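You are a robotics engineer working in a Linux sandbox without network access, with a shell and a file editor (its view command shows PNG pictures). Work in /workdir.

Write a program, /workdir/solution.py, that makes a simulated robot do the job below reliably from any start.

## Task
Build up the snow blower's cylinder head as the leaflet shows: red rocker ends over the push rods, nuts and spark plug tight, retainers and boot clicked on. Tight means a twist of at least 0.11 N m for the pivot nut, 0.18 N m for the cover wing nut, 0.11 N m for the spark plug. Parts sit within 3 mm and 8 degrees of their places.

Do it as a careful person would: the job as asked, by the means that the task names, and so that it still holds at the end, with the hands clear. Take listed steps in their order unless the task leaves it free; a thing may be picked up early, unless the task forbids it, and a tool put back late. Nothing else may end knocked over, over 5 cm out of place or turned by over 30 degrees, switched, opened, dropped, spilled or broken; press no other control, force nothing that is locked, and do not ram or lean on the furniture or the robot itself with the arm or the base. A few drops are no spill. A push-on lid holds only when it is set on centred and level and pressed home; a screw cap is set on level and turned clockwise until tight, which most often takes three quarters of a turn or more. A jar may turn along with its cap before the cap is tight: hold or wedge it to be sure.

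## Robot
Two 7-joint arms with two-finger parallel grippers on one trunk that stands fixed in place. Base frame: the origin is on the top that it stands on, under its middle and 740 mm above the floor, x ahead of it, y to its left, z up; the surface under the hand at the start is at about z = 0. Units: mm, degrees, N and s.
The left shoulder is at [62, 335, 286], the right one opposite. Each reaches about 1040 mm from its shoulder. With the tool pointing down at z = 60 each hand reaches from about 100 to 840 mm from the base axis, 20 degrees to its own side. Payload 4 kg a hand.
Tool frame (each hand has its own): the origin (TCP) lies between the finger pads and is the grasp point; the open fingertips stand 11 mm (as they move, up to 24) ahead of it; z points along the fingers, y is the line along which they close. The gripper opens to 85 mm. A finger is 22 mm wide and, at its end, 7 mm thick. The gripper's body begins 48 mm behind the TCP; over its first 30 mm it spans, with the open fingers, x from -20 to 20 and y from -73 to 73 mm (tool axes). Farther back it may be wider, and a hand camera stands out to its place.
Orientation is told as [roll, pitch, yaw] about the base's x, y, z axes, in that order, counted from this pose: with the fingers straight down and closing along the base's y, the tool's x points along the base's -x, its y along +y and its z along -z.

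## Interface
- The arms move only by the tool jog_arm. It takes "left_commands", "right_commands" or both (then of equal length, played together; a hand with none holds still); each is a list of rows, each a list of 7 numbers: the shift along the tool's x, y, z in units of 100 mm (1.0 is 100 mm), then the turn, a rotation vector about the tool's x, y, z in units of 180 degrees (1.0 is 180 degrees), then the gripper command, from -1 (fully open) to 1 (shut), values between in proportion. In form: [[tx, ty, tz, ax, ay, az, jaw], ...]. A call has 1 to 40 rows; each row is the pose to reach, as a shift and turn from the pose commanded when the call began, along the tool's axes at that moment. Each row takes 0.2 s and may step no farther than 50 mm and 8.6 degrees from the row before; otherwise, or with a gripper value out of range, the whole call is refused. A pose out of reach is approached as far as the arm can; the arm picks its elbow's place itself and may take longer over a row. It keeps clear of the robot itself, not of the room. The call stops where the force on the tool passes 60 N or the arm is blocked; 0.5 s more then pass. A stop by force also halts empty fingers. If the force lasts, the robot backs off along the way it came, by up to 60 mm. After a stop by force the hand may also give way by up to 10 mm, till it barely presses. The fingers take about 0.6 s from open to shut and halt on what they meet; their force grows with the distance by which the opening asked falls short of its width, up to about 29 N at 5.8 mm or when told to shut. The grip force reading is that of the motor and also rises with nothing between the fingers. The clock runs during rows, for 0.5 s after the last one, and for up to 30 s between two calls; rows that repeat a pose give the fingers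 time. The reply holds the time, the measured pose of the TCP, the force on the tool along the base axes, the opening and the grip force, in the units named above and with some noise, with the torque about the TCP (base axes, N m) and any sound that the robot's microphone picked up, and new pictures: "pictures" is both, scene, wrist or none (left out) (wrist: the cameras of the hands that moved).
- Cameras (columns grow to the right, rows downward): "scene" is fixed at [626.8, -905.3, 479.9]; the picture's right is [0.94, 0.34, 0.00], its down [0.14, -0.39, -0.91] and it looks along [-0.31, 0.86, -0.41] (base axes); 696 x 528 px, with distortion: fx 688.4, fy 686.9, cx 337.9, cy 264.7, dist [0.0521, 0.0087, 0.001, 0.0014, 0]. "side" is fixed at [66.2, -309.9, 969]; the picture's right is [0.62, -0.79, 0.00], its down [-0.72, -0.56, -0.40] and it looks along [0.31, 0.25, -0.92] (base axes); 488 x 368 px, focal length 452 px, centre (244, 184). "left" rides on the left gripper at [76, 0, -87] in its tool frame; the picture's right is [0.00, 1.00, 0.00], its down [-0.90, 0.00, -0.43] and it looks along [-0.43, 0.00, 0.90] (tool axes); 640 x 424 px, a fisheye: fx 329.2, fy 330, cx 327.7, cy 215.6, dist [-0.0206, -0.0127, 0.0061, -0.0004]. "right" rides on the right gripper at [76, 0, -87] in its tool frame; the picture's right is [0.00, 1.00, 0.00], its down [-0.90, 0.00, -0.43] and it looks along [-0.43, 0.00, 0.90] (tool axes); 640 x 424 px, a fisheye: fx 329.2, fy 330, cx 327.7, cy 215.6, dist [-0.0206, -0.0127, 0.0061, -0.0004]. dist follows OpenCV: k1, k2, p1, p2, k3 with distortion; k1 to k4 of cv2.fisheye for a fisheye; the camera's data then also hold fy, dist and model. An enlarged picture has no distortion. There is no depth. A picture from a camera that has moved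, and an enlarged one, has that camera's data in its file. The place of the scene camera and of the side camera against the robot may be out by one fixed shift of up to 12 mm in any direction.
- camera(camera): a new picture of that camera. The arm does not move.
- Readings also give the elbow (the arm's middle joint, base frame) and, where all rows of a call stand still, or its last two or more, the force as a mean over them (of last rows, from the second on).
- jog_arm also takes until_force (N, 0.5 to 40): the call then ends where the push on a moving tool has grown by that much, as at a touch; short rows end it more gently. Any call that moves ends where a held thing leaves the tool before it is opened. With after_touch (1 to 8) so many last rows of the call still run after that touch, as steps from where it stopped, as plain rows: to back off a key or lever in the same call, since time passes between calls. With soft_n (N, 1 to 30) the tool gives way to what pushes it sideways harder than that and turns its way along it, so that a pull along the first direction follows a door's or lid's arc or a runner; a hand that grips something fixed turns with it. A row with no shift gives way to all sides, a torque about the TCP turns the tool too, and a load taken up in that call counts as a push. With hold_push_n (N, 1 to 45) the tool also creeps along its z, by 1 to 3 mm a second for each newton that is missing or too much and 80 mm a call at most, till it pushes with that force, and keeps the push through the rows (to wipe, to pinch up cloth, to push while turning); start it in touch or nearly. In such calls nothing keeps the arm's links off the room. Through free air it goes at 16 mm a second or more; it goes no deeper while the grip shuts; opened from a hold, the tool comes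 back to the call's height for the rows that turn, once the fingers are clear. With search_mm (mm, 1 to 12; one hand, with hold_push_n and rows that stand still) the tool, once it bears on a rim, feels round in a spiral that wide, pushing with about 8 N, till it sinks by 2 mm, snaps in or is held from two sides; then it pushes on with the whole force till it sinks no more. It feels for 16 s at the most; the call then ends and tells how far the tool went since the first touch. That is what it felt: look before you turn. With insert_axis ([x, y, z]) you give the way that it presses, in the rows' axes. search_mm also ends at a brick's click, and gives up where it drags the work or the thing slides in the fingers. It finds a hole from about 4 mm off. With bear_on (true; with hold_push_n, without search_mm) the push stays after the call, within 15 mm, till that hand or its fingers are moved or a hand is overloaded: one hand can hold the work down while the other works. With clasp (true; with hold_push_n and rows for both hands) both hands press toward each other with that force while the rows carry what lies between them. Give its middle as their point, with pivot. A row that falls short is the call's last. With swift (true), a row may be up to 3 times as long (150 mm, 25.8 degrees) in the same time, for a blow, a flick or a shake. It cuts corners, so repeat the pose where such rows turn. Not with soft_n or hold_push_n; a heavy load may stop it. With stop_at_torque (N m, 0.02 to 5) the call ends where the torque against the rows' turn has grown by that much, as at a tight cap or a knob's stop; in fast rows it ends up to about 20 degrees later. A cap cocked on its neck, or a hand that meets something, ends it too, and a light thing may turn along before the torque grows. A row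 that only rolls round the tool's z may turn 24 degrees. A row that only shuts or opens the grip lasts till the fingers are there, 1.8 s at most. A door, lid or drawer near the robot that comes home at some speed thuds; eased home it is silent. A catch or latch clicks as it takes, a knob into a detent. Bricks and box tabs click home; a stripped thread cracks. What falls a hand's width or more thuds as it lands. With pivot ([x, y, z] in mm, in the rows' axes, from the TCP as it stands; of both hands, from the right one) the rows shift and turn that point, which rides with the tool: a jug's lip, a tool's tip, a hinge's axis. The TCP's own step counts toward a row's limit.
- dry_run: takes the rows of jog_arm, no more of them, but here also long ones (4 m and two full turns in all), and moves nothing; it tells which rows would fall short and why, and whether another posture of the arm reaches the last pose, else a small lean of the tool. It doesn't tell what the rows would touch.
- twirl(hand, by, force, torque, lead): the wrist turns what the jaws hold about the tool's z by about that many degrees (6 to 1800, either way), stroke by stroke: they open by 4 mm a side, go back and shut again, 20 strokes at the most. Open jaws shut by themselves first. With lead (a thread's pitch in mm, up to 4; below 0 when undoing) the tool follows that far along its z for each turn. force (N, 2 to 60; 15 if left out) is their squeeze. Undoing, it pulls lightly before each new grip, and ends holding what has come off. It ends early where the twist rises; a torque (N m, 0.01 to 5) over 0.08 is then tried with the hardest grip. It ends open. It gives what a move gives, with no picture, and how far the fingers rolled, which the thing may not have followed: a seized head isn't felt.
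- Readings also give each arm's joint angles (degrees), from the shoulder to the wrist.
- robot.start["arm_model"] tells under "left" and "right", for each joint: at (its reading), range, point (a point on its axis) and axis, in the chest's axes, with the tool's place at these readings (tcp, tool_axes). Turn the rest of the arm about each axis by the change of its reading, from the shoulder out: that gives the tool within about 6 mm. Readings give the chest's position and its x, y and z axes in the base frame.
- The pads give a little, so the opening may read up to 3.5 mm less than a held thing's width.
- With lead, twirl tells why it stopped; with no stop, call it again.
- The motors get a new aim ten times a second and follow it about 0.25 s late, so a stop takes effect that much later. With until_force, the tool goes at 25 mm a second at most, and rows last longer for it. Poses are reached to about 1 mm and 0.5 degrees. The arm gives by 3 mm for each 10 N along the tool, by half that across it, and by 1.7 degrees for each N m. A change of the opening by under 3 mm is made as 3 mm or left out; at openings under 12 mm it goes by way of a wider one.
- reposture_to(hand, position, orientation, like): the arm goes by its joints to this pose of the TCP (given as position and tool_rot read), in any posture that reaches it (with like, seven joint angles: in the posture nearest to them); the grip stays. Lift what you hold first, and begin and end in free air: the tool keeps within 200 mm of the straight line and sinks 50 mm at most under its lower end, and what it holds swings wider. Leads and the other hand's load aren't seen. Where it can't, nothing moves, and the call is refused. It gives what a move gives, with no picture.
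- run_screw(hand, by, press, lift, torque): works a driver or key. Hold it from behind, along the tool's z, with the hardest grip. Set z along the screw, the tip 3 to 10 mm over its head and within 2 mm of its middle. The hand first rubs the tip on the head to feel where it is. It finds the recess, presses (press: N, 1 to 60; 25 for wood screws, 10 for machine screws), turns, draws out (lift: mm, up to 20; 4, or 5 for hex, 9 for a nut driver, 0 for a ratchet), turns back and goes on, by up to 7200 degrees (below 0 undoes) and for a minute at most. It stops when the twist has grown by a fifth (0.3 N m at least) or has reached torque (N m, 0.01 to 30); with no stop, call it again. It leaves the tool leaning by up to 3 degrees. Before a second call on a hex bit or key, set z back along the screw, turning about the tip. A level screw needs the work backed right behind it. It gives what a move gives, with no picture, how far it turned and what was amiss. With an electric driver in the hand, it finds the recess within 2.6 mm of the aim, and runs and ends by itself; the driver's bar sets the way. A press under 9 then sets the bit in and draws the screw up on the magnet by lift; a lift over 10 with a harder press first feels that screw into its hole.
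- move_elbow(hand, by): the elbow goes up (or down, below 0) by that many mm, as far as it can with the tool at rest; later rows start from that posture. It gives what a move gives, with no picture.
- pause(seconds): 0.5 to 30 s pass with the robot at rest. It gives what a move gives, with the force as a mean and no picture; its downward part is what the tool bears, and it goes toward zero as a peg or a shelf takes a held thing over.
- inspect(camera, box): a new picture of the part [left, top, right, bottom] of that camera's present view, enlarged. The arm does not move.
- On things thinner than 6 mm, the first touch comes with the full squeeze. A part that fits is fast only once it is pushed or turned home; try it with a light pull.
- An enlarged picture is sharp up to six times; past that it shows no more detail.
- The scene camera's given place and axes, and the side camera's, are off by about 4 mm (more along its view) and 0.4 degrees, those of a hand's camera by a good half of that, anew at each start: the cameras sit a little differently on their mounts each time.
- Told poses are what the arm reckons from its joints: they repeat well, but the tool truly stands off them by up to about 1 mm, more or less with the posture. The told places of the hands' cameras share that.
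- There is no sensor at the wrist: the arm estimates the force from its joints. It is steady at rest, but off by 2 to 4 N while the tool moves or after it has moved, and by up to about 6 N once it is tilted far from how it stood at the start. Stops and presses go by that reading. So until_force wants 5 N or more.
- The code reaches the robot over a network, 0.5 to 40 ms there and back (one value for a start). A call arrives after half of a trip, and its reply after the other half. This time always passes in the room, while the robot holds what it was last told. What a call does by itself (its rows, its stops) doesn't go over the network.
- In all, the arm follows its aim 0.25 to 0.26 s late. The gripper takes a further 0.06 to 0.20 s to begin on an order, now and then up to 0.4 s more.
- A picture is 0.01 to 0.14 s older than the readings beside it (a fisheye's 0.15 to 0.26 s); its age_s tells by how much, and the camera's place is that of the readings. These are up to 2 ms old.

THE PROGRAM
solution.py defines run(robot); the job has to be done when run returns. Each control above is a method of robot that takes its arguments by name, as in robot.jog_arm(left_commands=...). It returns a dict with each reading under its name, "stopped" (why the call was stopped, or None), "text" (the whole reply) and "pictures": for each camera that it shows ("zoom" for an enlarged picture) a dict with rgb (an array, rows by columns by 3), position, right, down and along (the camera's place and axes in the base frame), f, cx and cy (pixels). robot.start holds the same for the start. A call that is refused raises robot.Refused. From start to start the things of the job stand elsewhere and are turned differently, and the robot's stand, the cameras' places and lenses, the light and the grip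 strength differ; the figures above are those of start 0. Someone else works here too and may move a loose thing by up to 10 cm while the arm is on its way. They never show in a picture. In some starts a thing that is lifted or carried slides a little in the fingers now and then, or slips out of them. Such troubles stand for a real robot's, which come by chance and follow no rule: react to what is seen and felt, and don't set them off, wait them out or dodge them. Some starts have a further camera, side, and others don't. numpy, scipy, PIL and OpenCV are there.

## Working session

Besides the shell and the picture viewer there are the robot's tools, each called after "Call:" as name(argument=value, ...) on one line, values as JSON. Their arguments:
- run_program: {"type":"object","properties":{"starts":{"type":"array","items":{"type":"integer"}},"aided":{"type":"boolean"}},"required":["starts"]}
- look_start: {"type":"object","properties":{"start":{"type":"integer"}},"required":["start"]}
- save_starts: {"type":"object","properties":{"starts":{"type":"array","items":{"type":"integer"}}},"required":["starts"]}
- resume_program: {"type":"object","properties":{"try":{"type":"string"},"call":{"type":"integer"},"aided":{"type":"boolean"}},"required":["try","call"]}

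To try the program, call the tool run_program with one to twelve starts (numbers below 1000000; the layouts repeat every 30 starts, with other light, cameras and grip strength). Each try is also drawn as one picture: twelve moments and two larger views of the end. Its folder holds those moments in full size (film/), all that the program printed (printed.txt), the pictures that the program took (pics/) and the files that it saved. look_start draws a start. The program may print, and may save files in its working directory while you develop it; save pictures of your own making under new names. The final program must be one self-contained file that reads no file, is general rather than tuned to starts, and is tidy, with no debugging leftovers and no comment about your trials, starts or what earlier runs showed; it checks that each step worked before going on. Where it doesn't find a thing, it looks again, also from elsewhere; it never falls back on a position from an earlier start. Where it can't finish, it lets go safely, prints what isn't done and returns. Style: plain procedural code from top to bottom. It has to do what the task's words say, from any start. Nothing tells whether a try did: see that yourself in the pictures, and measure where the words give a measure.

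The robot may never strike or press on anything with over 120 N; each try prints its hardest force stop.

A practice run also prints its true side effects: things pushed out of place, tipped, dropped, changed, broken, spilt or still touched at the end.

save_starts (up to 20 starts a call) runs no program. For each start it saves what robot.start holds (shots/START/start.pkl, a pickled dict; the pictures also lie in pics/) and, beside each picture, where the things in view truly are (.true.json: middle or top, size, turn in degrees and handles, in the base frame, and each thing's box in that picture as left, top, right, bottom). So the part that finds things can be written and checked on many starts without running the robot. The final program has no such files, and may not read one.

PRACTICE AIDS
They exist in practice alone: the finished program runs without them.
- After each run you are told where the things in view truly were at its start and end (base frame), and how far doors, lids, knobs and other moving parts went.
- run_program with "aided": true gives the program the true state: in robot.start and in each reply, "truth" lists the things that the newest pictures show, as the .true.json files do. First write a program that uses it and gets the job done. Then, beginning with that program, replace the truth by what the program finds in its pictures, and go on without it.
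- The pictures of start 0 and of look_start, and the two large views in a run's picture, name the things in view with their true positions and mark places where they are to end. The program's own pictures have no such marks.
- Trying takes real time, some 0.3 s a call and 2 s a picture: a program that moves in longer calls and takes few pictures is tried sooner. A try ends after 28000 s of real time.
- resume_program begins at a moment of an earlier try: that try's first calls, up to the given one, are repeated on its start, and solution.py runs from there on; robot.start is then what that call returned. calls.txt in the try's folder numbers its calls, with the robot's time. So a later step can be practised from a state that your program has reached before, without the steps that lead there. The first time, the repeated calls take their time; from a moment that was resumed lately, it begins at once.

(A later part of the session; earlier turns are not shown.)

```bash
cd /workdir; cat src/75_assembly.py src/79_run.py
```

```text
# --------------------------------------------------------------------------------------
# Fitting the parts to the head
# --------------------------------------------------------------------------------------

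# Each step of the leaflet: the part's kind, and its middle's place on the head once it is fitted.
STEPS = ([("spring", (x, VALVE_Y, 63.0)) for x in VALVES_X] + [("retainer", (x, VALVE_Y, 78.0)) for x in VALVES_X]
         + [("rod", (x, ROD_Y, 53.2)) for x in VALVES_X] + [("rocker", (x, 0, 93.4)) for x in VALVES_X]
         + [("nut", (x, 0, 104.4)) for x in VALVES_X]
         + [("plug", (*PLUG_HOLE, 74.1)), ("cover", (*CENTRE_STUD, 91.3)), ("wing nut", (*CENTRE_STUD, 140.3)),
            ("boot", (*PLUG_HOLE, 93.6))])
# How high a part rests over its place before it is screwed or clicked on, and how far it slides to get there.
REST = {"retainer": 2.0, "nut": 5.2, "plug": 5.2, "wing nut": 6.6, "boot": 0.9}
ENTRY = {"spring": 34, "retainer": 10, "rod": 32, "rocker": 23, "nut": 6, "plug": 7, "cover": 30, "wing nut": 7, "boot": 30}
# Where the fingers hold a threaded part: their tips' height on the head, the width held and the opening between strokes.
SPIN_GRIP = {"nut": (104.5, 16.6, 22), "plug": (78.0, 12, 20), "wing nut": (133.1, 16, 48)}
TIGHTEN_GRIP = {**SPIN_GRIP, "plug": (59.5, 20, 31)}
PITCH = {"nut": 1.0, "plug": 1.25, "wing nut": 1.0}
TIGHTEN_STEP = {"nut": 11, "plug": 3, "wing nut": 7}
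# The twist is read with much noise, so the last five strokes have to reach both a peak and a sum of sizes (N m).
TIGHT = {"nut": (0.14, 0.35), "plug": (0.22, 0.4), "wing nut": (0.26, 0.4)}
# Where the fingertips bear on a part that clicks on, and their opening.
PRESS_GRIP = {"retainer": (82.0, 9), "boot": (113.6, 0)}


def seats_of(kind, place):
    yaws = {"rocker": (0,), "cover": (0, 180)}.get(kind, range(0, 360, 15))
    return [things["head"]["pose"] @ upright(*place[:2], place[2] + REST.get(kind, 0), yaw) for yaw in yaws]


def look_at_head(hand, place):
    """Renews the head's pose from where the hand stands."""
    view = snap(hand, apply(things["head"]["pose"], (place[0] / 2, place[1] / 2, DECK)), 120)
    covers = fingers_in(view)
    if state["held"][hand]:
        covers.append((SHAPES[things[state["held"][hand]]["kind"]]["solids"], held_pose(hand)))
    match, T = fit_head([things["head"]["pose"]], [view], covers)
    log("head", round(match, 2), step_between(things["head"]["pose"], T), fit=("head", T, [view], covers))
    if match < 0.3:
        state["lost"]["head"] = things["head"]["pose"][:3, 3]
        raise Trouble("the cylinder head is not where it was seen")
    move_head(T)


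def aim_for(hand, seat):
    """The tool pose that brings the held part to this pose on the head, turning a round part no more than needed."""
    goal = things["head"]["pose"] @ seat
    if things[state["held"][hand]]["kind"] in ROUND:
        now = held_pose(hand)
        goal = pose(turn_between(now[:3, 2], goal[:3, 2]) @ now[:3, :3], goal[:3, 3])
    return goal @ inv(state["grip"])


def line_up(hand, seat, opening):
    """Brings the held part from its hovering place to just over where it goes in."""
    name = state["held"][hand]
    look_in_hand(hand)
    look_at_head(hand, seat[:3, 3])
    goal = aim_for(hand, seat)
    room = finger_clearance(goal, max(finger_gap(hand), opening - 12), opening, obstacles([name], goal[:3, 3]))
    log("line up", round(room, 1), round(angle(goal[:3, 2], -Z), 1))
    if room < 0.2 or reach_margin(hand, goal) < -3:
        raise Trouble("the %s has slid too far in the fingers" % things[name]["kind"])
    glide(hand, shifted(goal, Z * (ENTRY[things[name]["kind"]] + 3)), 6, 1)


def lower_in(hand, seat):
    """Lowers the held part to where it rests, feeling for the way in if it lands on a rim. Tells whether it got there."""
    def height():
        return on_head(held_pose(hand))[2, 3] - seat[2, 3]

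    glide(hand, shifted(aim_for(hand, seat), -Z * 2.5), 2.5, 1, until_force=7)
    log("landed", round(height(), 2))
    things[state["held"][hand]]["sank"] = height() < 0.15
    if height() > 1.5:
        follow(hand, [tool_pose(hand)] * 3, hold_push_n=8, search_mm=3)
        log("searched", round(height(), 2))
    return height() < 2 and finger_gap(hand) > 2.5


def put_on(hand, place, plan):
    """Carries the held part to the head and lets go of it where it rests."""
    name, seat, opening = state["held"][hand], on_head(plan["pose"]), plan["opening"]
    hover = ENTRY[things[name]["kind"]] + 12
    goal = aim = on_head(plan["way"][-1])
    travel(hand, shifted(plan["way"][-1], Z * max(hover, CRUISE + hang(hand) - goal[2, 3])), hang(hand))
    look_at_head(hand, place)
    for _ in range(3):
        if not glide(hand, shifted(things["head"]["pose"] @ aim, Z * hover), 25, 2):
            break
        line_up(hand, seat, opening)
        aim = on_head(aim_for(hand, seat))
        if lower_in(hand, seat):
            let_go(hand, opening)
            things[name]["seat"] = np.array(place)
            rise(hand, 35)
            return
        rise(hand, hover - (on_head(held_pose(hand))[2, 3] - seat[2, 3]))
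    raise Trouble("the %s did not go on" % things[name]["kind"])


def shows_red_end(T, views):
    cap = apply(T, (0, ROD_Y, 6) + PROBES[None] / 4)
    log("red", [round(float(sampled(colour_maps(view)["red"], view, cap).mean()), 2) for view in views])
    return any(sampled(colour_maps(view)["red"], view, cap).mean() > 0.25 for view in views)


def fit_on_seat(name, views, covers):
    """The edge match and the pose of a part that should be on or over its seat."""
    thing = things[name]
    T, flipped = on_head(thing["pose"]), thing["pose"][2, 2] < 0
    T = pose(turn_between(T[:3, 2], -Z if flipped else Z) @ T[:3, :3], (*thing["seat"][:2], max(T[2, 3], thing["seat"][2])))
    spins = (0, -20, 20) if thing["kind"] in ("plug", "wing nut") else (0,)
    starts = [things["head"]["pose"] @ shifted(T, Z * lift) @ upright(0, 0, 0, spin) for lift in (0, 3) for spin in spins]
    match, T = close_fit(thing["kind"], starts, views, firmness_of((0.4, 0.4, 3, 1, 1, 10)), covers, 2.5)
    return match * (thing["kind"] != "rocker" or shows_red_end(T, views)), T


def check_on_seat(hand, name, thorough=False):
    """Looks at a part that was put on the head, from more sides if in doubt. Gives its height over its place."""
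    thing = things[name]
    look_at_head(hand, thing["seat"])
    size = SHAPES[thing["kind"]]["radius"] + 16
    views = [snap(hand, thing["pose"][:3, 3], size)]
    covers = fingers_in(views[0]) + neighbours(name)
    match, T = fit_on_seat(name, views, covers)
    if match < 0.3 or thorough:
        log("doubt", round(match, 2), fit=(thing["kind"], T, views, covers))
        rise(hand, 45)
        views, covers = look_at(hand, thing["pose"][:3, 3], size, 170 + size, 2, list(things)), neighbours(name)
        match, T = fit_on_seat(name, views, covers) if views else (match, T)
    off = on_head(T)[:3, 3] - thing["seat"]
    log("on seat", name, round(match, 2), off, round(angle(T[:3, 2], Z), 1), round(yaw_of(on_head(T))), fit=(thing["kind"], T, views, covers))
    if match < 0.22 or norm(off[:2]) > 2.5:
        thing["doubts"] = thing.get("doubts", 0) + 1
        if thing["doubts"] > (3 if thing.get("started") else 1):
            forget(name, T[:3, 3])
        state["lost"]["head"] = things["head"]["pose"][:3, 3]
        raise Trouble("the %s is not on its seat" % thing["kind"])
    thing["pose"] = T
    return off[2]


def turning_range(hand, name, tips, narrow, wide):
    """The TCP's point for fingertips at this height over the part, and the highest and lowest free wrist angle there."""
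    point = apply(things["head"]["pose"], (*things[name]["seat"][:2], tips + fingertip(narrow)))
    cloud = obstacles([name], point, 300)
    near = cloud[np.linalg.norm(cloud - point, axis=1) < 130]
    runs = [[]]
    for roll in range(148, -149, -4):
        T = rolled(hand, point, -Z, roll)
        if within_reach(hand, T) and palm_clearance(T, cloud) > 6 and finger_clearance(T, narrow, wide, near) > 1.2:
            runs[-1].append(roll)
        else:
            runs.append([])
    now = roll_of(hand, tool_pose(hand))
    run = max(runs, key=lambda run: len(run) and len(run) + 3 - abs(now - np.mean(run)) / 90)
    if not run:
        raise Trouble("the %s hand has no room at the %s" % (hand, things[name]["kind"]))
    return point, run[0], run[-1]


def roll_by(hand, degrees, pace, **stop):
    """Rolls the wrist clockwise about the axis that it was last told, which a gripped part may have pulled it off."""
    turns = np.linspace(0, degrees, int(np.ceil(abs(degrees) / pace)) + 1).tolist()
    rows = [[0, 0, 0, 0, 0, angle_so_far / 180, jaw_of(hand)] for angle_so_far in turns + turns[-1:]]
    control("jog_arm", **{hand + "_commands": rows}, **stop)


def roll_to(hand, point, roll):
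    """Rolls the wrist to this angle where it stands, and ends over the point."""
    roll_by(hand, roll_of(hand, tool_pose(hand)) - roll, ROLL_STEP)
    if norm(tool_pose(hand)[:3, 3] - point) > 1.1 or angle(tool_pose(hand)[:3, 2], -Z) > 1:
        glide(hand, rolled(hand, point, -Z, roll), rest=1)


def reach_down(hand, point, roll, opening, high, low):
    """Brings the open fingers round a part on the head."""
    here = tool_pose(hand)
    if (norm(here[:3, 3] - point) < 3 and angle(here[:3, 2], -Z) < 2 and low - 4 < roll_of(hand, here) < high + 4
            and abs(state["opening"][hand] - opening) < 1):
        return
    if here[2, 3] < point[2] + 22:
        rise(hand, point[2] + 24 - here[2, 3])
    T = rolled(hand, point, -Z, roll)
    travel(hand, shifted(T, Z * max(24, min(60, tool_pose(hand)[2, 3] - point[2]))), opening=opening)
    glide(hand, shifted(T, Z * 12), 15)
    glide(hand, T, 5, 1, until_force=9)
    if norm(tool_pose(hand)[:3, 3] - point) > 2.5:
        raise Trouble("the fingers did not get down beside the part")


def stroke(hand, point, start, by, opening, pace, **stop):
    """Grips, turns clockwise and lets go. Gives the twist at the end, and how far the hand turned."""
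    roll_to(hand, point, start)
    state["opening"][hand] = 0
    roll_by(hand, by, pace, **stop)
    loaded, turned, gap = state["reading"][hand + "_torque"][2], start - roll_of(hand, tool_pose(hand)), finger_gap(hand)
    set_opening(hand, opening)
    log("stroke", round(start), round(by), round(turned), gap, round(loaded - state["reading"][hand + "_torque"][2], 2))
    if gap < 2.5:
        raise Trouble("there is nothing between the fingers")
    return loaded - state["reading"][hand + "_torque"][2], turned


def square_on(hand, name, point, high, phase, period):
    """The highest wrist angle at which the fingers stand square to the part's wings or flats."""
    roll = roll_of(hand, pose(turn(Z * (yaw_of(things[name]["pose"]) + phase)) @ DOWN, point))
    return high - (high - roll) % period


def note_turn(name, degrees):
    thing = things[name]
    thing["pose"] = pose(turn(-Z * degrees) @ thing["pose"][:3, :3],
                         thing["pose"][:3, 3] - Z * PITCH[thing["kind"]] * degrees / 360)


def spin(hand, name, degrees):
    """Runs the part down its thread by quick strokes. Tells whether the twist stopped them."""
    kind = things[name]["kind"]
    tips, width, opening = SPIN_GRIP[kind]
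    point, high, low = turning_range(hand, name, tips, width, opening)
    log("range", high, low)
    winged = kind == "wing nut"
    reach_down(hand, point, square_on(hand, name, point, high, 0, 180) if winged else high, opening, high, low)
    while degrees > 0:
        start = square_on(hand, name, point, high, 0, 180) if winged else high
        by = min(start - low, 270)
        if by < 20:
            raise Trouble("the %s hand cannot turn the %s" % (hand, kind))
        turned = stroke(hand, point, start, by, opening, ROLL_STEP, **{"stop_at_torque": 0.3} if winged else {})[1]
        note_turn(name, turned)
        if turned < by - 8:
            return True
        degrees -= by
    return False


def tighten(hand, name, twists):
    """Turns on by short, slow strokes and notes their twists. Tells whether these rose far enough."""
    kind = things[name]["kind"]
    tips, width, opening = TIGHTEN_GRIP[kind]
    point, high, low = turning_range(hand, name, tips, width, opening)
    roll = {"plug": square_on(hand, name, point, high, 30, 60), "wing nut": square_on(hand, name, point, high, 0, 180),
            "nut": high}[kind]
    log("range", high, low, roll)
    reach_down(hand, point, roll, opening, high, low)
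    for _ in range(9):
        twist, turned = stroke(hand, point, roll, TIGHTEN_STEP[kind], opening, 2)
        twists.append(twist)
        if max(twists[-5:]) > TIGHT[kind][0] and np.abs(twists[-5:]).sum() > TIGHT[kind][1]:
            return True
        roll -= TIGHTEN_STEP[kind]
        note_turn(name, turned)
        if roll - TIGHTEN_STEP[kind] < low - 4:
            break
    return False


def screw_on(hand, name):
    kind = things[name]["kind"]
    height, stopped, twists = check_on_seat(hand, name), False, []
    if not things[name].get("started"):
        if kind == "nut" and height < 2 and check_on_seat(hand, name, True) < 2:
            del things[name]["seat"]
            raise Trouble("the nut has slid down its stud without taking the thread")
        things[name]["started"], height = True, REST[kind]
    idle_rounds = 0
    while height > 0.4 and idle_rounds < (1 if height < 1.5 else 3):
        stopped = spin(hand, name, min(height / PITCH[kind] * 360, 720))
        before, height = height, check_on_seat(hand, name)
        idle_rounds += height > before - 0.3
    if height > 1.5:
        raise Trouble("the %s does not go down its thread" % kind)
    for _ in range(4):
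        if not stopped:
            spin(hand, name, 300 if kind == "plug" else 160)
            check_on_seat(hand, name)
        if tighten(hand, name, twists):
            return
        stopped = np.abs(twists[-5:]).sum() > TIGHT[kind][1] / 2
    raise Trouble("the %s does not get tight" % kind)


def click_on(hand, name):
    """Presses the part home. A retainer's looks don't tell its way up: one that sinks deep or twice fails to click is turned over."""
    thing, kind = things[name], things[name]["kind"]
    check_on_seat(hand, name)
    top, gap = PRESS_GRIP[kind]
    point, high, low = turning_range(hand, name, top, gap, gap)
    T = rolled(hand, point, -Z, np.clip(roll_of(hand, tool_pose(hand)), min(low + 8, high), max(high - 8, low)))
    travel(hand, shifted(T, Z * 30), opening=gap)
    set_opening(hand, gap)
    glide(hand, shifted(T, Z * 6), 12, 1)
    for depth in (6, 8, 10):
        if not state["clicked"] and (depth == 6 or tool_force(hand)[2] < 28):
            glide(hand, shifted(T, -Z * depth), 1.5, 2)
            log("press", depth, tool_force(hand), state["clicked"])
    rise(hand, 32)
    set_opening(hand, 36)
    check_on_seat(hand, name)
    if not state["clicked"]:
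        if kind == "retainer":
            del thing["seat"]
            thing["jammed"] = not (thing["sank"] or thing.get("jammed"))
            thing["pose"] = thing["pose"] @ (np.eye(4) if thing["jammed"] else FLIP)
        raise Trouble("the %s did not click on" % kind)


def fasten(name):
    """Screws or clicks the part on, if it is of that kind, and checks it."""
    hand, kind, middle = state["hand"], things[name]["kind"], things[name]["pose"][:3, 3]
    if norm(tool_pose(hand)[:3, 3] - middle) > SHAPES[kind]["radius"] + 65:
        hand = hand_for(middle)
        activate(hand)
        point, high, low = turning_range(hand, name, middle[2] + SHAPES[kind]["radius"] + 25, 30, 30)
        travel(hand, rolled(hand, point, -Z, (high + low) / 2), opening=30)
    if kind in PITCH:
        screw_on(hand, name)
    elif kind in PRESS_GRIP:
        click_on(hand, name)
    elif check_on_seat(hand, name) > 2.2 and check_on_seat(hand, name, True) > 2.2:
        del things[name]["seat"]
        raise Trouble("the %s is not down on its seat" % kind)


def next_move(kind, place):
    """A loose part of this kind and the plan for its next move toward the place. With no plan, it has been pushed instead."""
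    if not loose_parts([kind]):
        search_for([kind])
    names = sorted(loose_parts([kind]), key=lambda name: (len(things[name]["failed"]), name != state.get("last")))
    names = [name for name in names if lowest(kind, things[name]["pose"]) > 18] or names
    if not names:
        raise Trouble("no %s was found" % kind)
    for name in names:
        examine(name)
        plan = plan_move(name, seats_of(kind, place), [state["hand"], other(state["hand"])])
        log("PLAN", name, plan and (plan["hand"], plan["moves"], plan["grasp"]["pose"][:3].ravel(), round(plan["pick"]["room"], 1), round(plan["place"]["room"], 1)))
        if plan:
            state["last"] = name
            return name, plan
    for name in names:
        shove = plan_push(name, False) or plan_push(name, True)
        log("PUSH", name, shove and (shove[0], shove[1][-1][:3].ravel(), shove[2][:3, 3], shove[3]))
        if shove:
            push(name, *shove)
            return name, None
        things[name]["failed"] = []
    raise Trouble("there is no way to grasp the %s" % kind)


def fit_part(kind, place):
    """Brings a part of this kind to its place, by way of the bench if it has to be turned, and fastens it there."""
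    for _ in range(8):
        if seated_at(place):
            return fasten(seated_at(place))
        name, plan = next_move(kind, place)
        if plan:
            pick_up(name, plan)
            if plan["place"]["seated"]:
                state["clicked"] = False
                put_on(plan["hand"], place, plan["place"])
            else:
                set_down(plan["hand"], plan["place"])
    raise Trouble("the %s could not be turned the right way" % kind)


def recover():
    """Gets the working hand empty and clear after a step went wrong, and finds the head again if it was moved."""
    hand = state["hand"]
    follow(hand, [tool_pose(hand)] * 3)
    if state["held"][hand] and finger_gap(hand) < 2.5:
        forget(state["held"][hand], tool_pose(hand)[:3, 3])
        state["held"][hand] = None
    withdraw(hand)
    if "head" in state["lost"] and state["held"][hand]:
        find_head_again(hand)
    if state["held"][hand]:
        put_aside(hand)
    if "head" in state["lost"]:
        find_head_again(hand)
    search_for(list(state["lost"]))


def do_step(kind, place):
    """Tries a step of the leaflet until it has worked. Gives what stood in the way, if it never did."""
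    trouble = None
    for _ in range(8):
        try:
            if trouble:
                recover()
            return fit_part(kind, place)
        except (Trouble, state["robot"].Refused) as error:
            trouble = str(error)
            log("TROUBLE", trouble)
    return trouble


def leave():
    """Sets down what is held and raises the hand."""
    hand = state["hand"]
    withdraw(hand)
    if state["held"][hand] and finger_gap(hand) > 2.5:
        put_aside(hand)
    travel(hand, ready_pose(hand))


def run(robot):
    begin(robot)
    done = 0
    try:
        survey_bench()
        search_for(list(COUNTS))
        for kind, place in STEPS:
            trouble = do_step(kind, place)
            if trouble:
                raise Trouble(trouble)
            done += 1
    except (Trouble, robot.Refused) as error:
        print("Not finished: %s. Still to be fitted: %s." % (error, ", ".join(kind for kind, _ in STEPS[done:])))
    try:
        leave()
    except (Trouble, robot.Refused) as error:
        print("The hand could not be drawn back: %s." % error)
    if done == len(STEPS):
        print("The cylinder head is built up.")
```

```bash
cd /workdir; cat src/50_fitting.py src/20_models.py
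```

```text
# --------------------------------------------------------------------------------------
# Fitting a shape's edges to the edges in views
# --------------------------------------------------------------------------------------


def outline(form, T, view, covers=()):
    """Indices of the shape's edge points that the view shows. Covers are (solids, pose) that may hide them."""
    eye = apply(inv(T), eye_of(view))
    first, second = [((eye - form["points"]) * form[side]).sum(axis=1) > 0 for side in ("n1", "n2")]
    shown = np.flatnonzero((first != second) | (first & form["sharp"]))
    at = pixels(view, apply(T, form["points"][shown]))
    shown = shown[((at > 3) & (at < np.array(view["rgb"].shape[1::-1]) - 4)).all(axis=1)]
    for solids, place in [(form["solids"], T), *covers]:
        to_cover = inv(place)
        shown = shown[~hidden_by(solids, apply(to_cover @ T, form["points"][shown]), apply(to_cover, eye_of(view)))]
    return shown


def edge_evidence(form, T, view, reach, covers=()):
    """For each shown edge point, the strength and offset of the picture's edges across it."""
    shown = outline(form, T, view, covers)
    points = apply(T, form["points"][shown])
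    at = pixels(view, points)
    along = unit(pixels(view, points + 0.01 * form["along"][shown] @ T[:3, :3].T) - at)
    across = along[:, ::-1] * (-1, 1)
    steps = np.arange(-reach - 2, reach + 3)
    profile = np.zeros((len(shown), len(steps), 3), np.float32)
    for aside in (-2, 0, 2) if len(shown) else ():
        probes = (at + aside * along)[:, None] + steps[:, None] * across[:, None]
        profile += cv2.remap(view["smooth"], probes.astype(np.float32), None, cv2.INTER_LINEAR,
                             borderMode=cv2.BORDER_REPLICATE) / 3
    slope = np.linalg.norm(profile[:, 2:] - profile[:, :-2], axis=2) / (profile.mean(axis=(1, 2))[:, None] + 20)
    before, here, after = slope[:, :-2], slope[:, 1:-1], slope[:, 2:]
    return {"points": points, "across": across, "weight": form["weight"][shown], "shown": shown,
            "strength": np.where((here > before) & (here >= after), here ** 2 / (here ** 2 + 0.12 ** 2), 0),
            "offset": steps[2:-2] + np.clip(0.5 * (before - after) / np.minimum(before - 2 * here + after, -1e-9), -0.5, 0.5)}


def edge_motion(view, evidence):
    """How the edge points move across their edges per mm that they move in the camera's axes, and their places."""
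    local = apply(inv(view["pose"]), evidence["points"])
    across = evidence["across"]
    return np.c_[across, -(across * local[:, :2]).sum(axis=1) / local[:, 2]] * view["f"] / local[:, 2:], local


def pose_slopes(view, evidence, origin):
    slopes = edge_motion(view, evidence)[0] @ view["pose"][:3, :3].T
    return np.c_[slopes, np.radians(np.cross(evidence["points"] - origin, slopes))]


def camera_slopes(view, evidence):
    slopes, local = edge_motion(view, evidence)
    return np.c_[-slopes, -np.radians(np.cross(local, slopes))]


def settle(slopes, evidence, reach, firmness, pull):
    """The step that lays the edge points on the picture's edges, with the prior (firmness, pull)."""
    strength, offset, weight = [np.concatenate([e[key] for e in evidence]) for key in ("strength", "offset", "weight")]
    step = np.zeros(slopes.shape[1])
    for width in np.geomspace(reach / 2, max(0.8, reach / 8), 8):
        match = strength * np.exp(-0.5 * ((offset - (slopes @ step)[:, None]) / width) ** 2)
        total = match.sum(axis=1) + 1e-9
        trust = 0.2 * weight * total / (total + 0.25) / width ** 2
        step = np.linalg.solve(slopes.T @ (slopes * trust[:, None]) + firmness,
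                               slopes.T @ (trust * (match * offset).sum(axis=1) / total) + firmness @ pull)
    return step


def firmness_of(spread, axes=np.eye(3)):
    """The prior for a pose that may be off by this spread of shift and turn along the axes."""
    both = np.kron(np.eye(2), axes[:3, :3])
    return both @ np.diag(np.array(spread, float) ** -2) @ both.T


def refine(form, T, views, firmness, reaches=(16, 8, 4), covers=(), guess=None):
    """Moves the pose until the shape's edges lie on the edges in the views."""
    guess = T if guess is None else guess
    for reach in reaches:
        evidence = [edge_evidence(form, T, view, reach, covers) for view in views]
        slopes = np.concatenate([pose_slopes(view, e, T[:3, 3]) for view, e in zip(views, evidence)])
        T = nudged(T, settle(slopes, evidence, reach, firmness, step_between(T, guess)))
    return T


def edge_match(form, T, views, covers=(), width=1.5):
    """The share of the shape's shown edges that the views confirm."""
    confirmed = total = 0
    for view in views:
        e = edge_evidence(form, T, view, int(3 * width), covers)
        confirmed += e["weight"] @ (e["strength"] * np.exp(-0.5 * (e["offset"] / width) ** 2)).max(axis=1)
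        total += e["weight"].sum()
    return float(confirmed / (total + 3))


def calibrate(hand, T, views, covers=()):
    """Finds the error of the hand camera's mount from views of the head. Gives the head's pose."""
    guess, slack = T, np.zeros((len(views), 6))
    firmness = np.diag(np.r_[10, 10, 0.1, 0.03, 0.03, 5, 1.8, 1.8, 3.5, 0.2, 0.2, 0.2,
                             np.tile([0.25] * 3 + [0.04] * 3, len(views))] ** -2)
    for reach in (16, 10, 6, 4, 16, 10, 6, 4, 4):
        posed = [aligned(view, extra) for view, extra in zip(views, slack)]
        evidence = [edge_evidence(SHAPES["head"], T, view, reach, covers) for view in posed]
        rows = []
        for i, (view, e) in enumerate(zip(posed, evidence)):
            own = camera_slopes(view, e)
            rows.append(np.c_[pose_slopes(view, e, T[:3, 3]), own, np.kron(np.eye(len(views))[i], own)])
        step = settle(np.concatenate(rows), evidence, reach, firmness,
                      np.r_[step_between(T, guess), -state["mount"][hand], -slack.ravel()])
        T = nudged(T, step[:6])
        state["mount"][hand] = state["mount"][hand] + step[6:12]
        slack += step[12:].reshape(-1, 6)
    return levelled(T)


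# --------------------------------------------------------------------------------------
# The things of the job. A part's origin is its middle, and its z points up once it is fitted.
# --------------------------------------------------------------------------------------

DECK = 52.0
VALVES_X = (0.0, -48.0)
VALVE_Y, ROD_Y = -30.0, 30.0
CENTRE_STUD = (-24.0, 0.0)
PLUG_HOLE = (66.0, 0.0)
STEM_TOP, SEAT, STUD_TOP, CENTRE_STUD_TOP, BOSS_TOP = 86.0, 86.9, 109.1, 144.4, 56.0


def head_shape():
    solids = [block((-100, 100), (-75, 75), (0, 18.3), "pine"),
              block((-84, 84), (-57, 57), (18.3, DECK), "deck"),
              block((-83.8, 83.8), (-60.7, 60.7), (46.5, 48.4), "deck"),
              block((-83, 83), (-60, 60), (22, 47), "deck", False),
              post(11.5, DECK, BOSS_TOP, "deck", PLUG_HOLE),
              lathe([(3, DECK), (3, CENTRE_STUD_TOP - 1.2), (1.8, CENTRE_STUD_TOP)], "steel", CENTRE_STUD, 24)]
    holes = [(*PLUG_HOLE, BOSS_TOP, 7.2, 1)]
    for side in (-1, 1):
        solids += [post(7.4, DECK, 57.2, "dark", (70, 42 * side), sides=6, phase=30),
                   block((-70.5, 22.5), (46.6 * side, 48.5 * side), (DECK, 57.3), "deck"),
                   block((-24 + 44.6 * side, -24 + 46.5 * side), (-46.6, 46.6), (DECK, 57.3), "deck")]
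    for x in VALVES_X:
        solids += [lathe([(6.7, DECK), (6.7, 59.6), (3.1, 62.2)], "brass", (x, VALVE_Y), 24),
                   lathe([(2.95, DECK), (2.95, STEM_TOP - 1), (2, STEM_TOP)], "steel", (x, VALVE_Y), 24),
                   lathe([(2.95, SEAT), (2.95, STUD_TOP - 1), (2, STUD_TOP)], "dark", (x, 0), 24),
                   block((x - 10.5, x + 10.5), (-6.65, 6.65), (DECK, SEAT), "deck"),
                   block((x - 10.5, x - 8.7), (-6.65, 6.65), (SEAT, 92.1), "deck"),
                   block((x + 8.7, x + 10.5), (-6.65, 6.65), (SEAT, 92.1), "deck")]
        holes.append((x, ROD_Y, DECK, 3.5, 1))
    return shape(solids, holes, 2.5, 3)


def bore(radius, z0, z1):
    return [(0, 0, z0, radius, -1), (0, 0, z1, radius, 1)]


def drum(radius, half, chamfer, colour):
    return lathe([(radius - chamfer, -half), (radius, chamfer - half), (radius, half - chamfer), (radius - chamfer, half)], colour)


def make_shapes():
    wing = ((6, -7.9), (6, -1.1), (13.9, 9.1), (18.7, 8.2), (18.7, 0.7), (13, -5.9))
    wings = [solid([(side * x, y, z) for x, z in wing for y in (-2, 2)], "steel") for side in (-1, 1)]
    nose = solid([(x, y, z) for x in (-5, 5)
                  for y, z in ((-11.9, -6.5), (-11.9, 4.4), (-29.1, 0.4), (-36, -2.5), (-36, -6.5))], "dark")
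    tail = solid([(side * (6 - cut), y, z) for side in (-1, 1) for cut, z in ((1.5, -6.5), (0, -5), (0, 0), (1.5, 1.55))
                  for y in (11.9, 36 - cut)], "dark")
    ribs = [block((-38, 38), (y - 1.2, y + 1.2), (26.3, 27.6), "orange") for y in (-42, -34, -26, 26, 34, 42)]
    return {
        "head": head_shape(),
        "spring": shape([post(10.05, -10.5, 10.5, "dark")], bore(7.35, -10.5, 10.5)),
        "retainer": shape([drum(10.95, 3.9, 0.55, "gold")], bore(4.85, -3.9, 3.9)),
        "rod": shape([lathe([(1.5, -33.2), (3, -31.7), (3, 31.7), (1.5, 33.2)], "steel", sides=24)]),
        "rocker": shape([block((-6.85, 6.85), (-11.9, 11.9), (-6.5, 4.45), "dark"), tail, nose,
                         post(4.65, 1.55, 6, "red", (0, 30), sides=6, phase=30)], bore(3.7, -6.5, 4.45)),
        "nut": shape([post(8.25, -6.3, 6.3, "steel")], [(0, 0, -6.3, 4.3, -1), (0, 0, 6.3, 3.4, 1)]),
        "plug": shape([lathe([(5.3, -29.8), (6.75, -28.35), (6.75, -16.8)], "dark"),
                       post(11.5, -16.8, -5.9, "steel", sides=6, phase=30), lathe([(6, -5.9), (6, 20.7), (4.5, 22.2)], "white"),
                       lathe([(3, 22.2), (3, 29.2), (2.4, 29.8)], "steel", sides=24)]),
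        "cover": shape([block((-50.9, 50.9), (-52.9, 52.9), (-39.3, 26.3), "orange"), post(14.8, 26.3, 39.3, "orange"), *ribs],
                       [(0, 0, 39.3, 3.75, 1)], 3, 4),
        "wing nut": shape([post(8, -9.1, 1.1, "steel"), *wings], bore(3.4, -9.1, 1.1)),
        "boot": shape([lathe([(10, -20), (10, 16.9), (7, 20)], "dark")], [(0, 0, -20, 6.85, -1)]),
        "small board": shape([block((-99.7, 99.7), (-84.7, 84.7), (0, 11.7), "board"),
                              *[post(10.5, 11.7, 31.6, "pine", (x, 60)) for x in (-80, 80)],
                              *[post(5.6, 11.7, 19.8, "pine", (x, -62.4)) for x in (-27, 27)]], (), 3, 3),
        "large board": shape([block((-109.7, 109.7), (-84.7, 84.7), (0, 11.7), "board"),
                              post(14.2, 11.7, 23, "pine", (-68.5, 60)), post(4.5, 11.7, 20.7, "pine", (-68.5, 0))], (), 3, 3),
        "leaflet": shape([solid([(x, y + t, z) for x in (-210, 210) for y, z in ((0, 0), (140, 264)) for t in (0, 4)],
                                "paper")], (), 8, 10),
        "trunk": shape([post(52, 0, 45, "robot", traced=False), post(48, 45, 64, "robot", traced=False),
                        post(34, 64, 86, "robot", traced=False), block((-115, 70), (-28, 28), (84, 105), "robot", False),
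                        solid([(x + 18 * np.cos(t), 18 * np.sin(t), z) for x, z in ((0, 105), (-110, 750))
                               for t in np.arange(12) * np.pi / 6], "robot", False)], (), 3, 5),
        "arm base": shape([post(58, 0, 345, "robot", sides=16, traced=False)], (), 3, 8),
    }


SHAPES = make_shapes()


def fingertip(gap):
    """How far the fingertips stand ahead of the TCP at this opening."""
    return float(np.sqrt(57.5 ** 2 - (gap / 2 - 5.7) ** 2) - 33)


def finger_solids(narrow, wide):
    """The room that the fingers take up between two openings."""
    solids = []
    inner, outer, tip, back = narrow / 2, wide / 2, fingertip(narrow), fingertip(wide)
    for side in (-1, 1):
        for section in ([(11, inner, tip), (11, outer + 7.5, tip), (11, inner, back - 42), (11, outer + 7.5, back - 42)],
                        [(8, outer + 6, tip - 3), (8, outer + 13, tip - 3), (13.5, outer + 6, back - 40),
                         (13.5, outer + 27, back - 40)],
                        [(19.5, inner, tip - 41.5), (19.5, outer + 14, tip - 41.5), (19.5, outer + 33, tip - 46),
                         (19.5, max(63, outer + 33), -58), (19.5, 70, -98), (19.5, 5, -98)]):
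            solids.append(solid([(s * x, side * y, z) for x, y, z in section for s in (-1, 1)], "robot", False))
    return solids


PALM = [block((-20, 20), (-36, 36), (-80, -52), "robot", False),
        lathe([(30, -78), (39, -95), (39, -140)], "robot", sides=12, traced=False),
        solid([(x, y, z) for x, z in ((35, -122), (60, -98), (88, -88), (101, -116), (40, -142)) for y in (-16, 16)],
              "robot", False),
        block((-68, -35), (-16, 16), (-136, -87), "robot", False),
        block((0, 76), (-49, 49), (-182, -140), "robot", False),
        post(49, -360, -140, "robot", sides=12, traced=False)]
```

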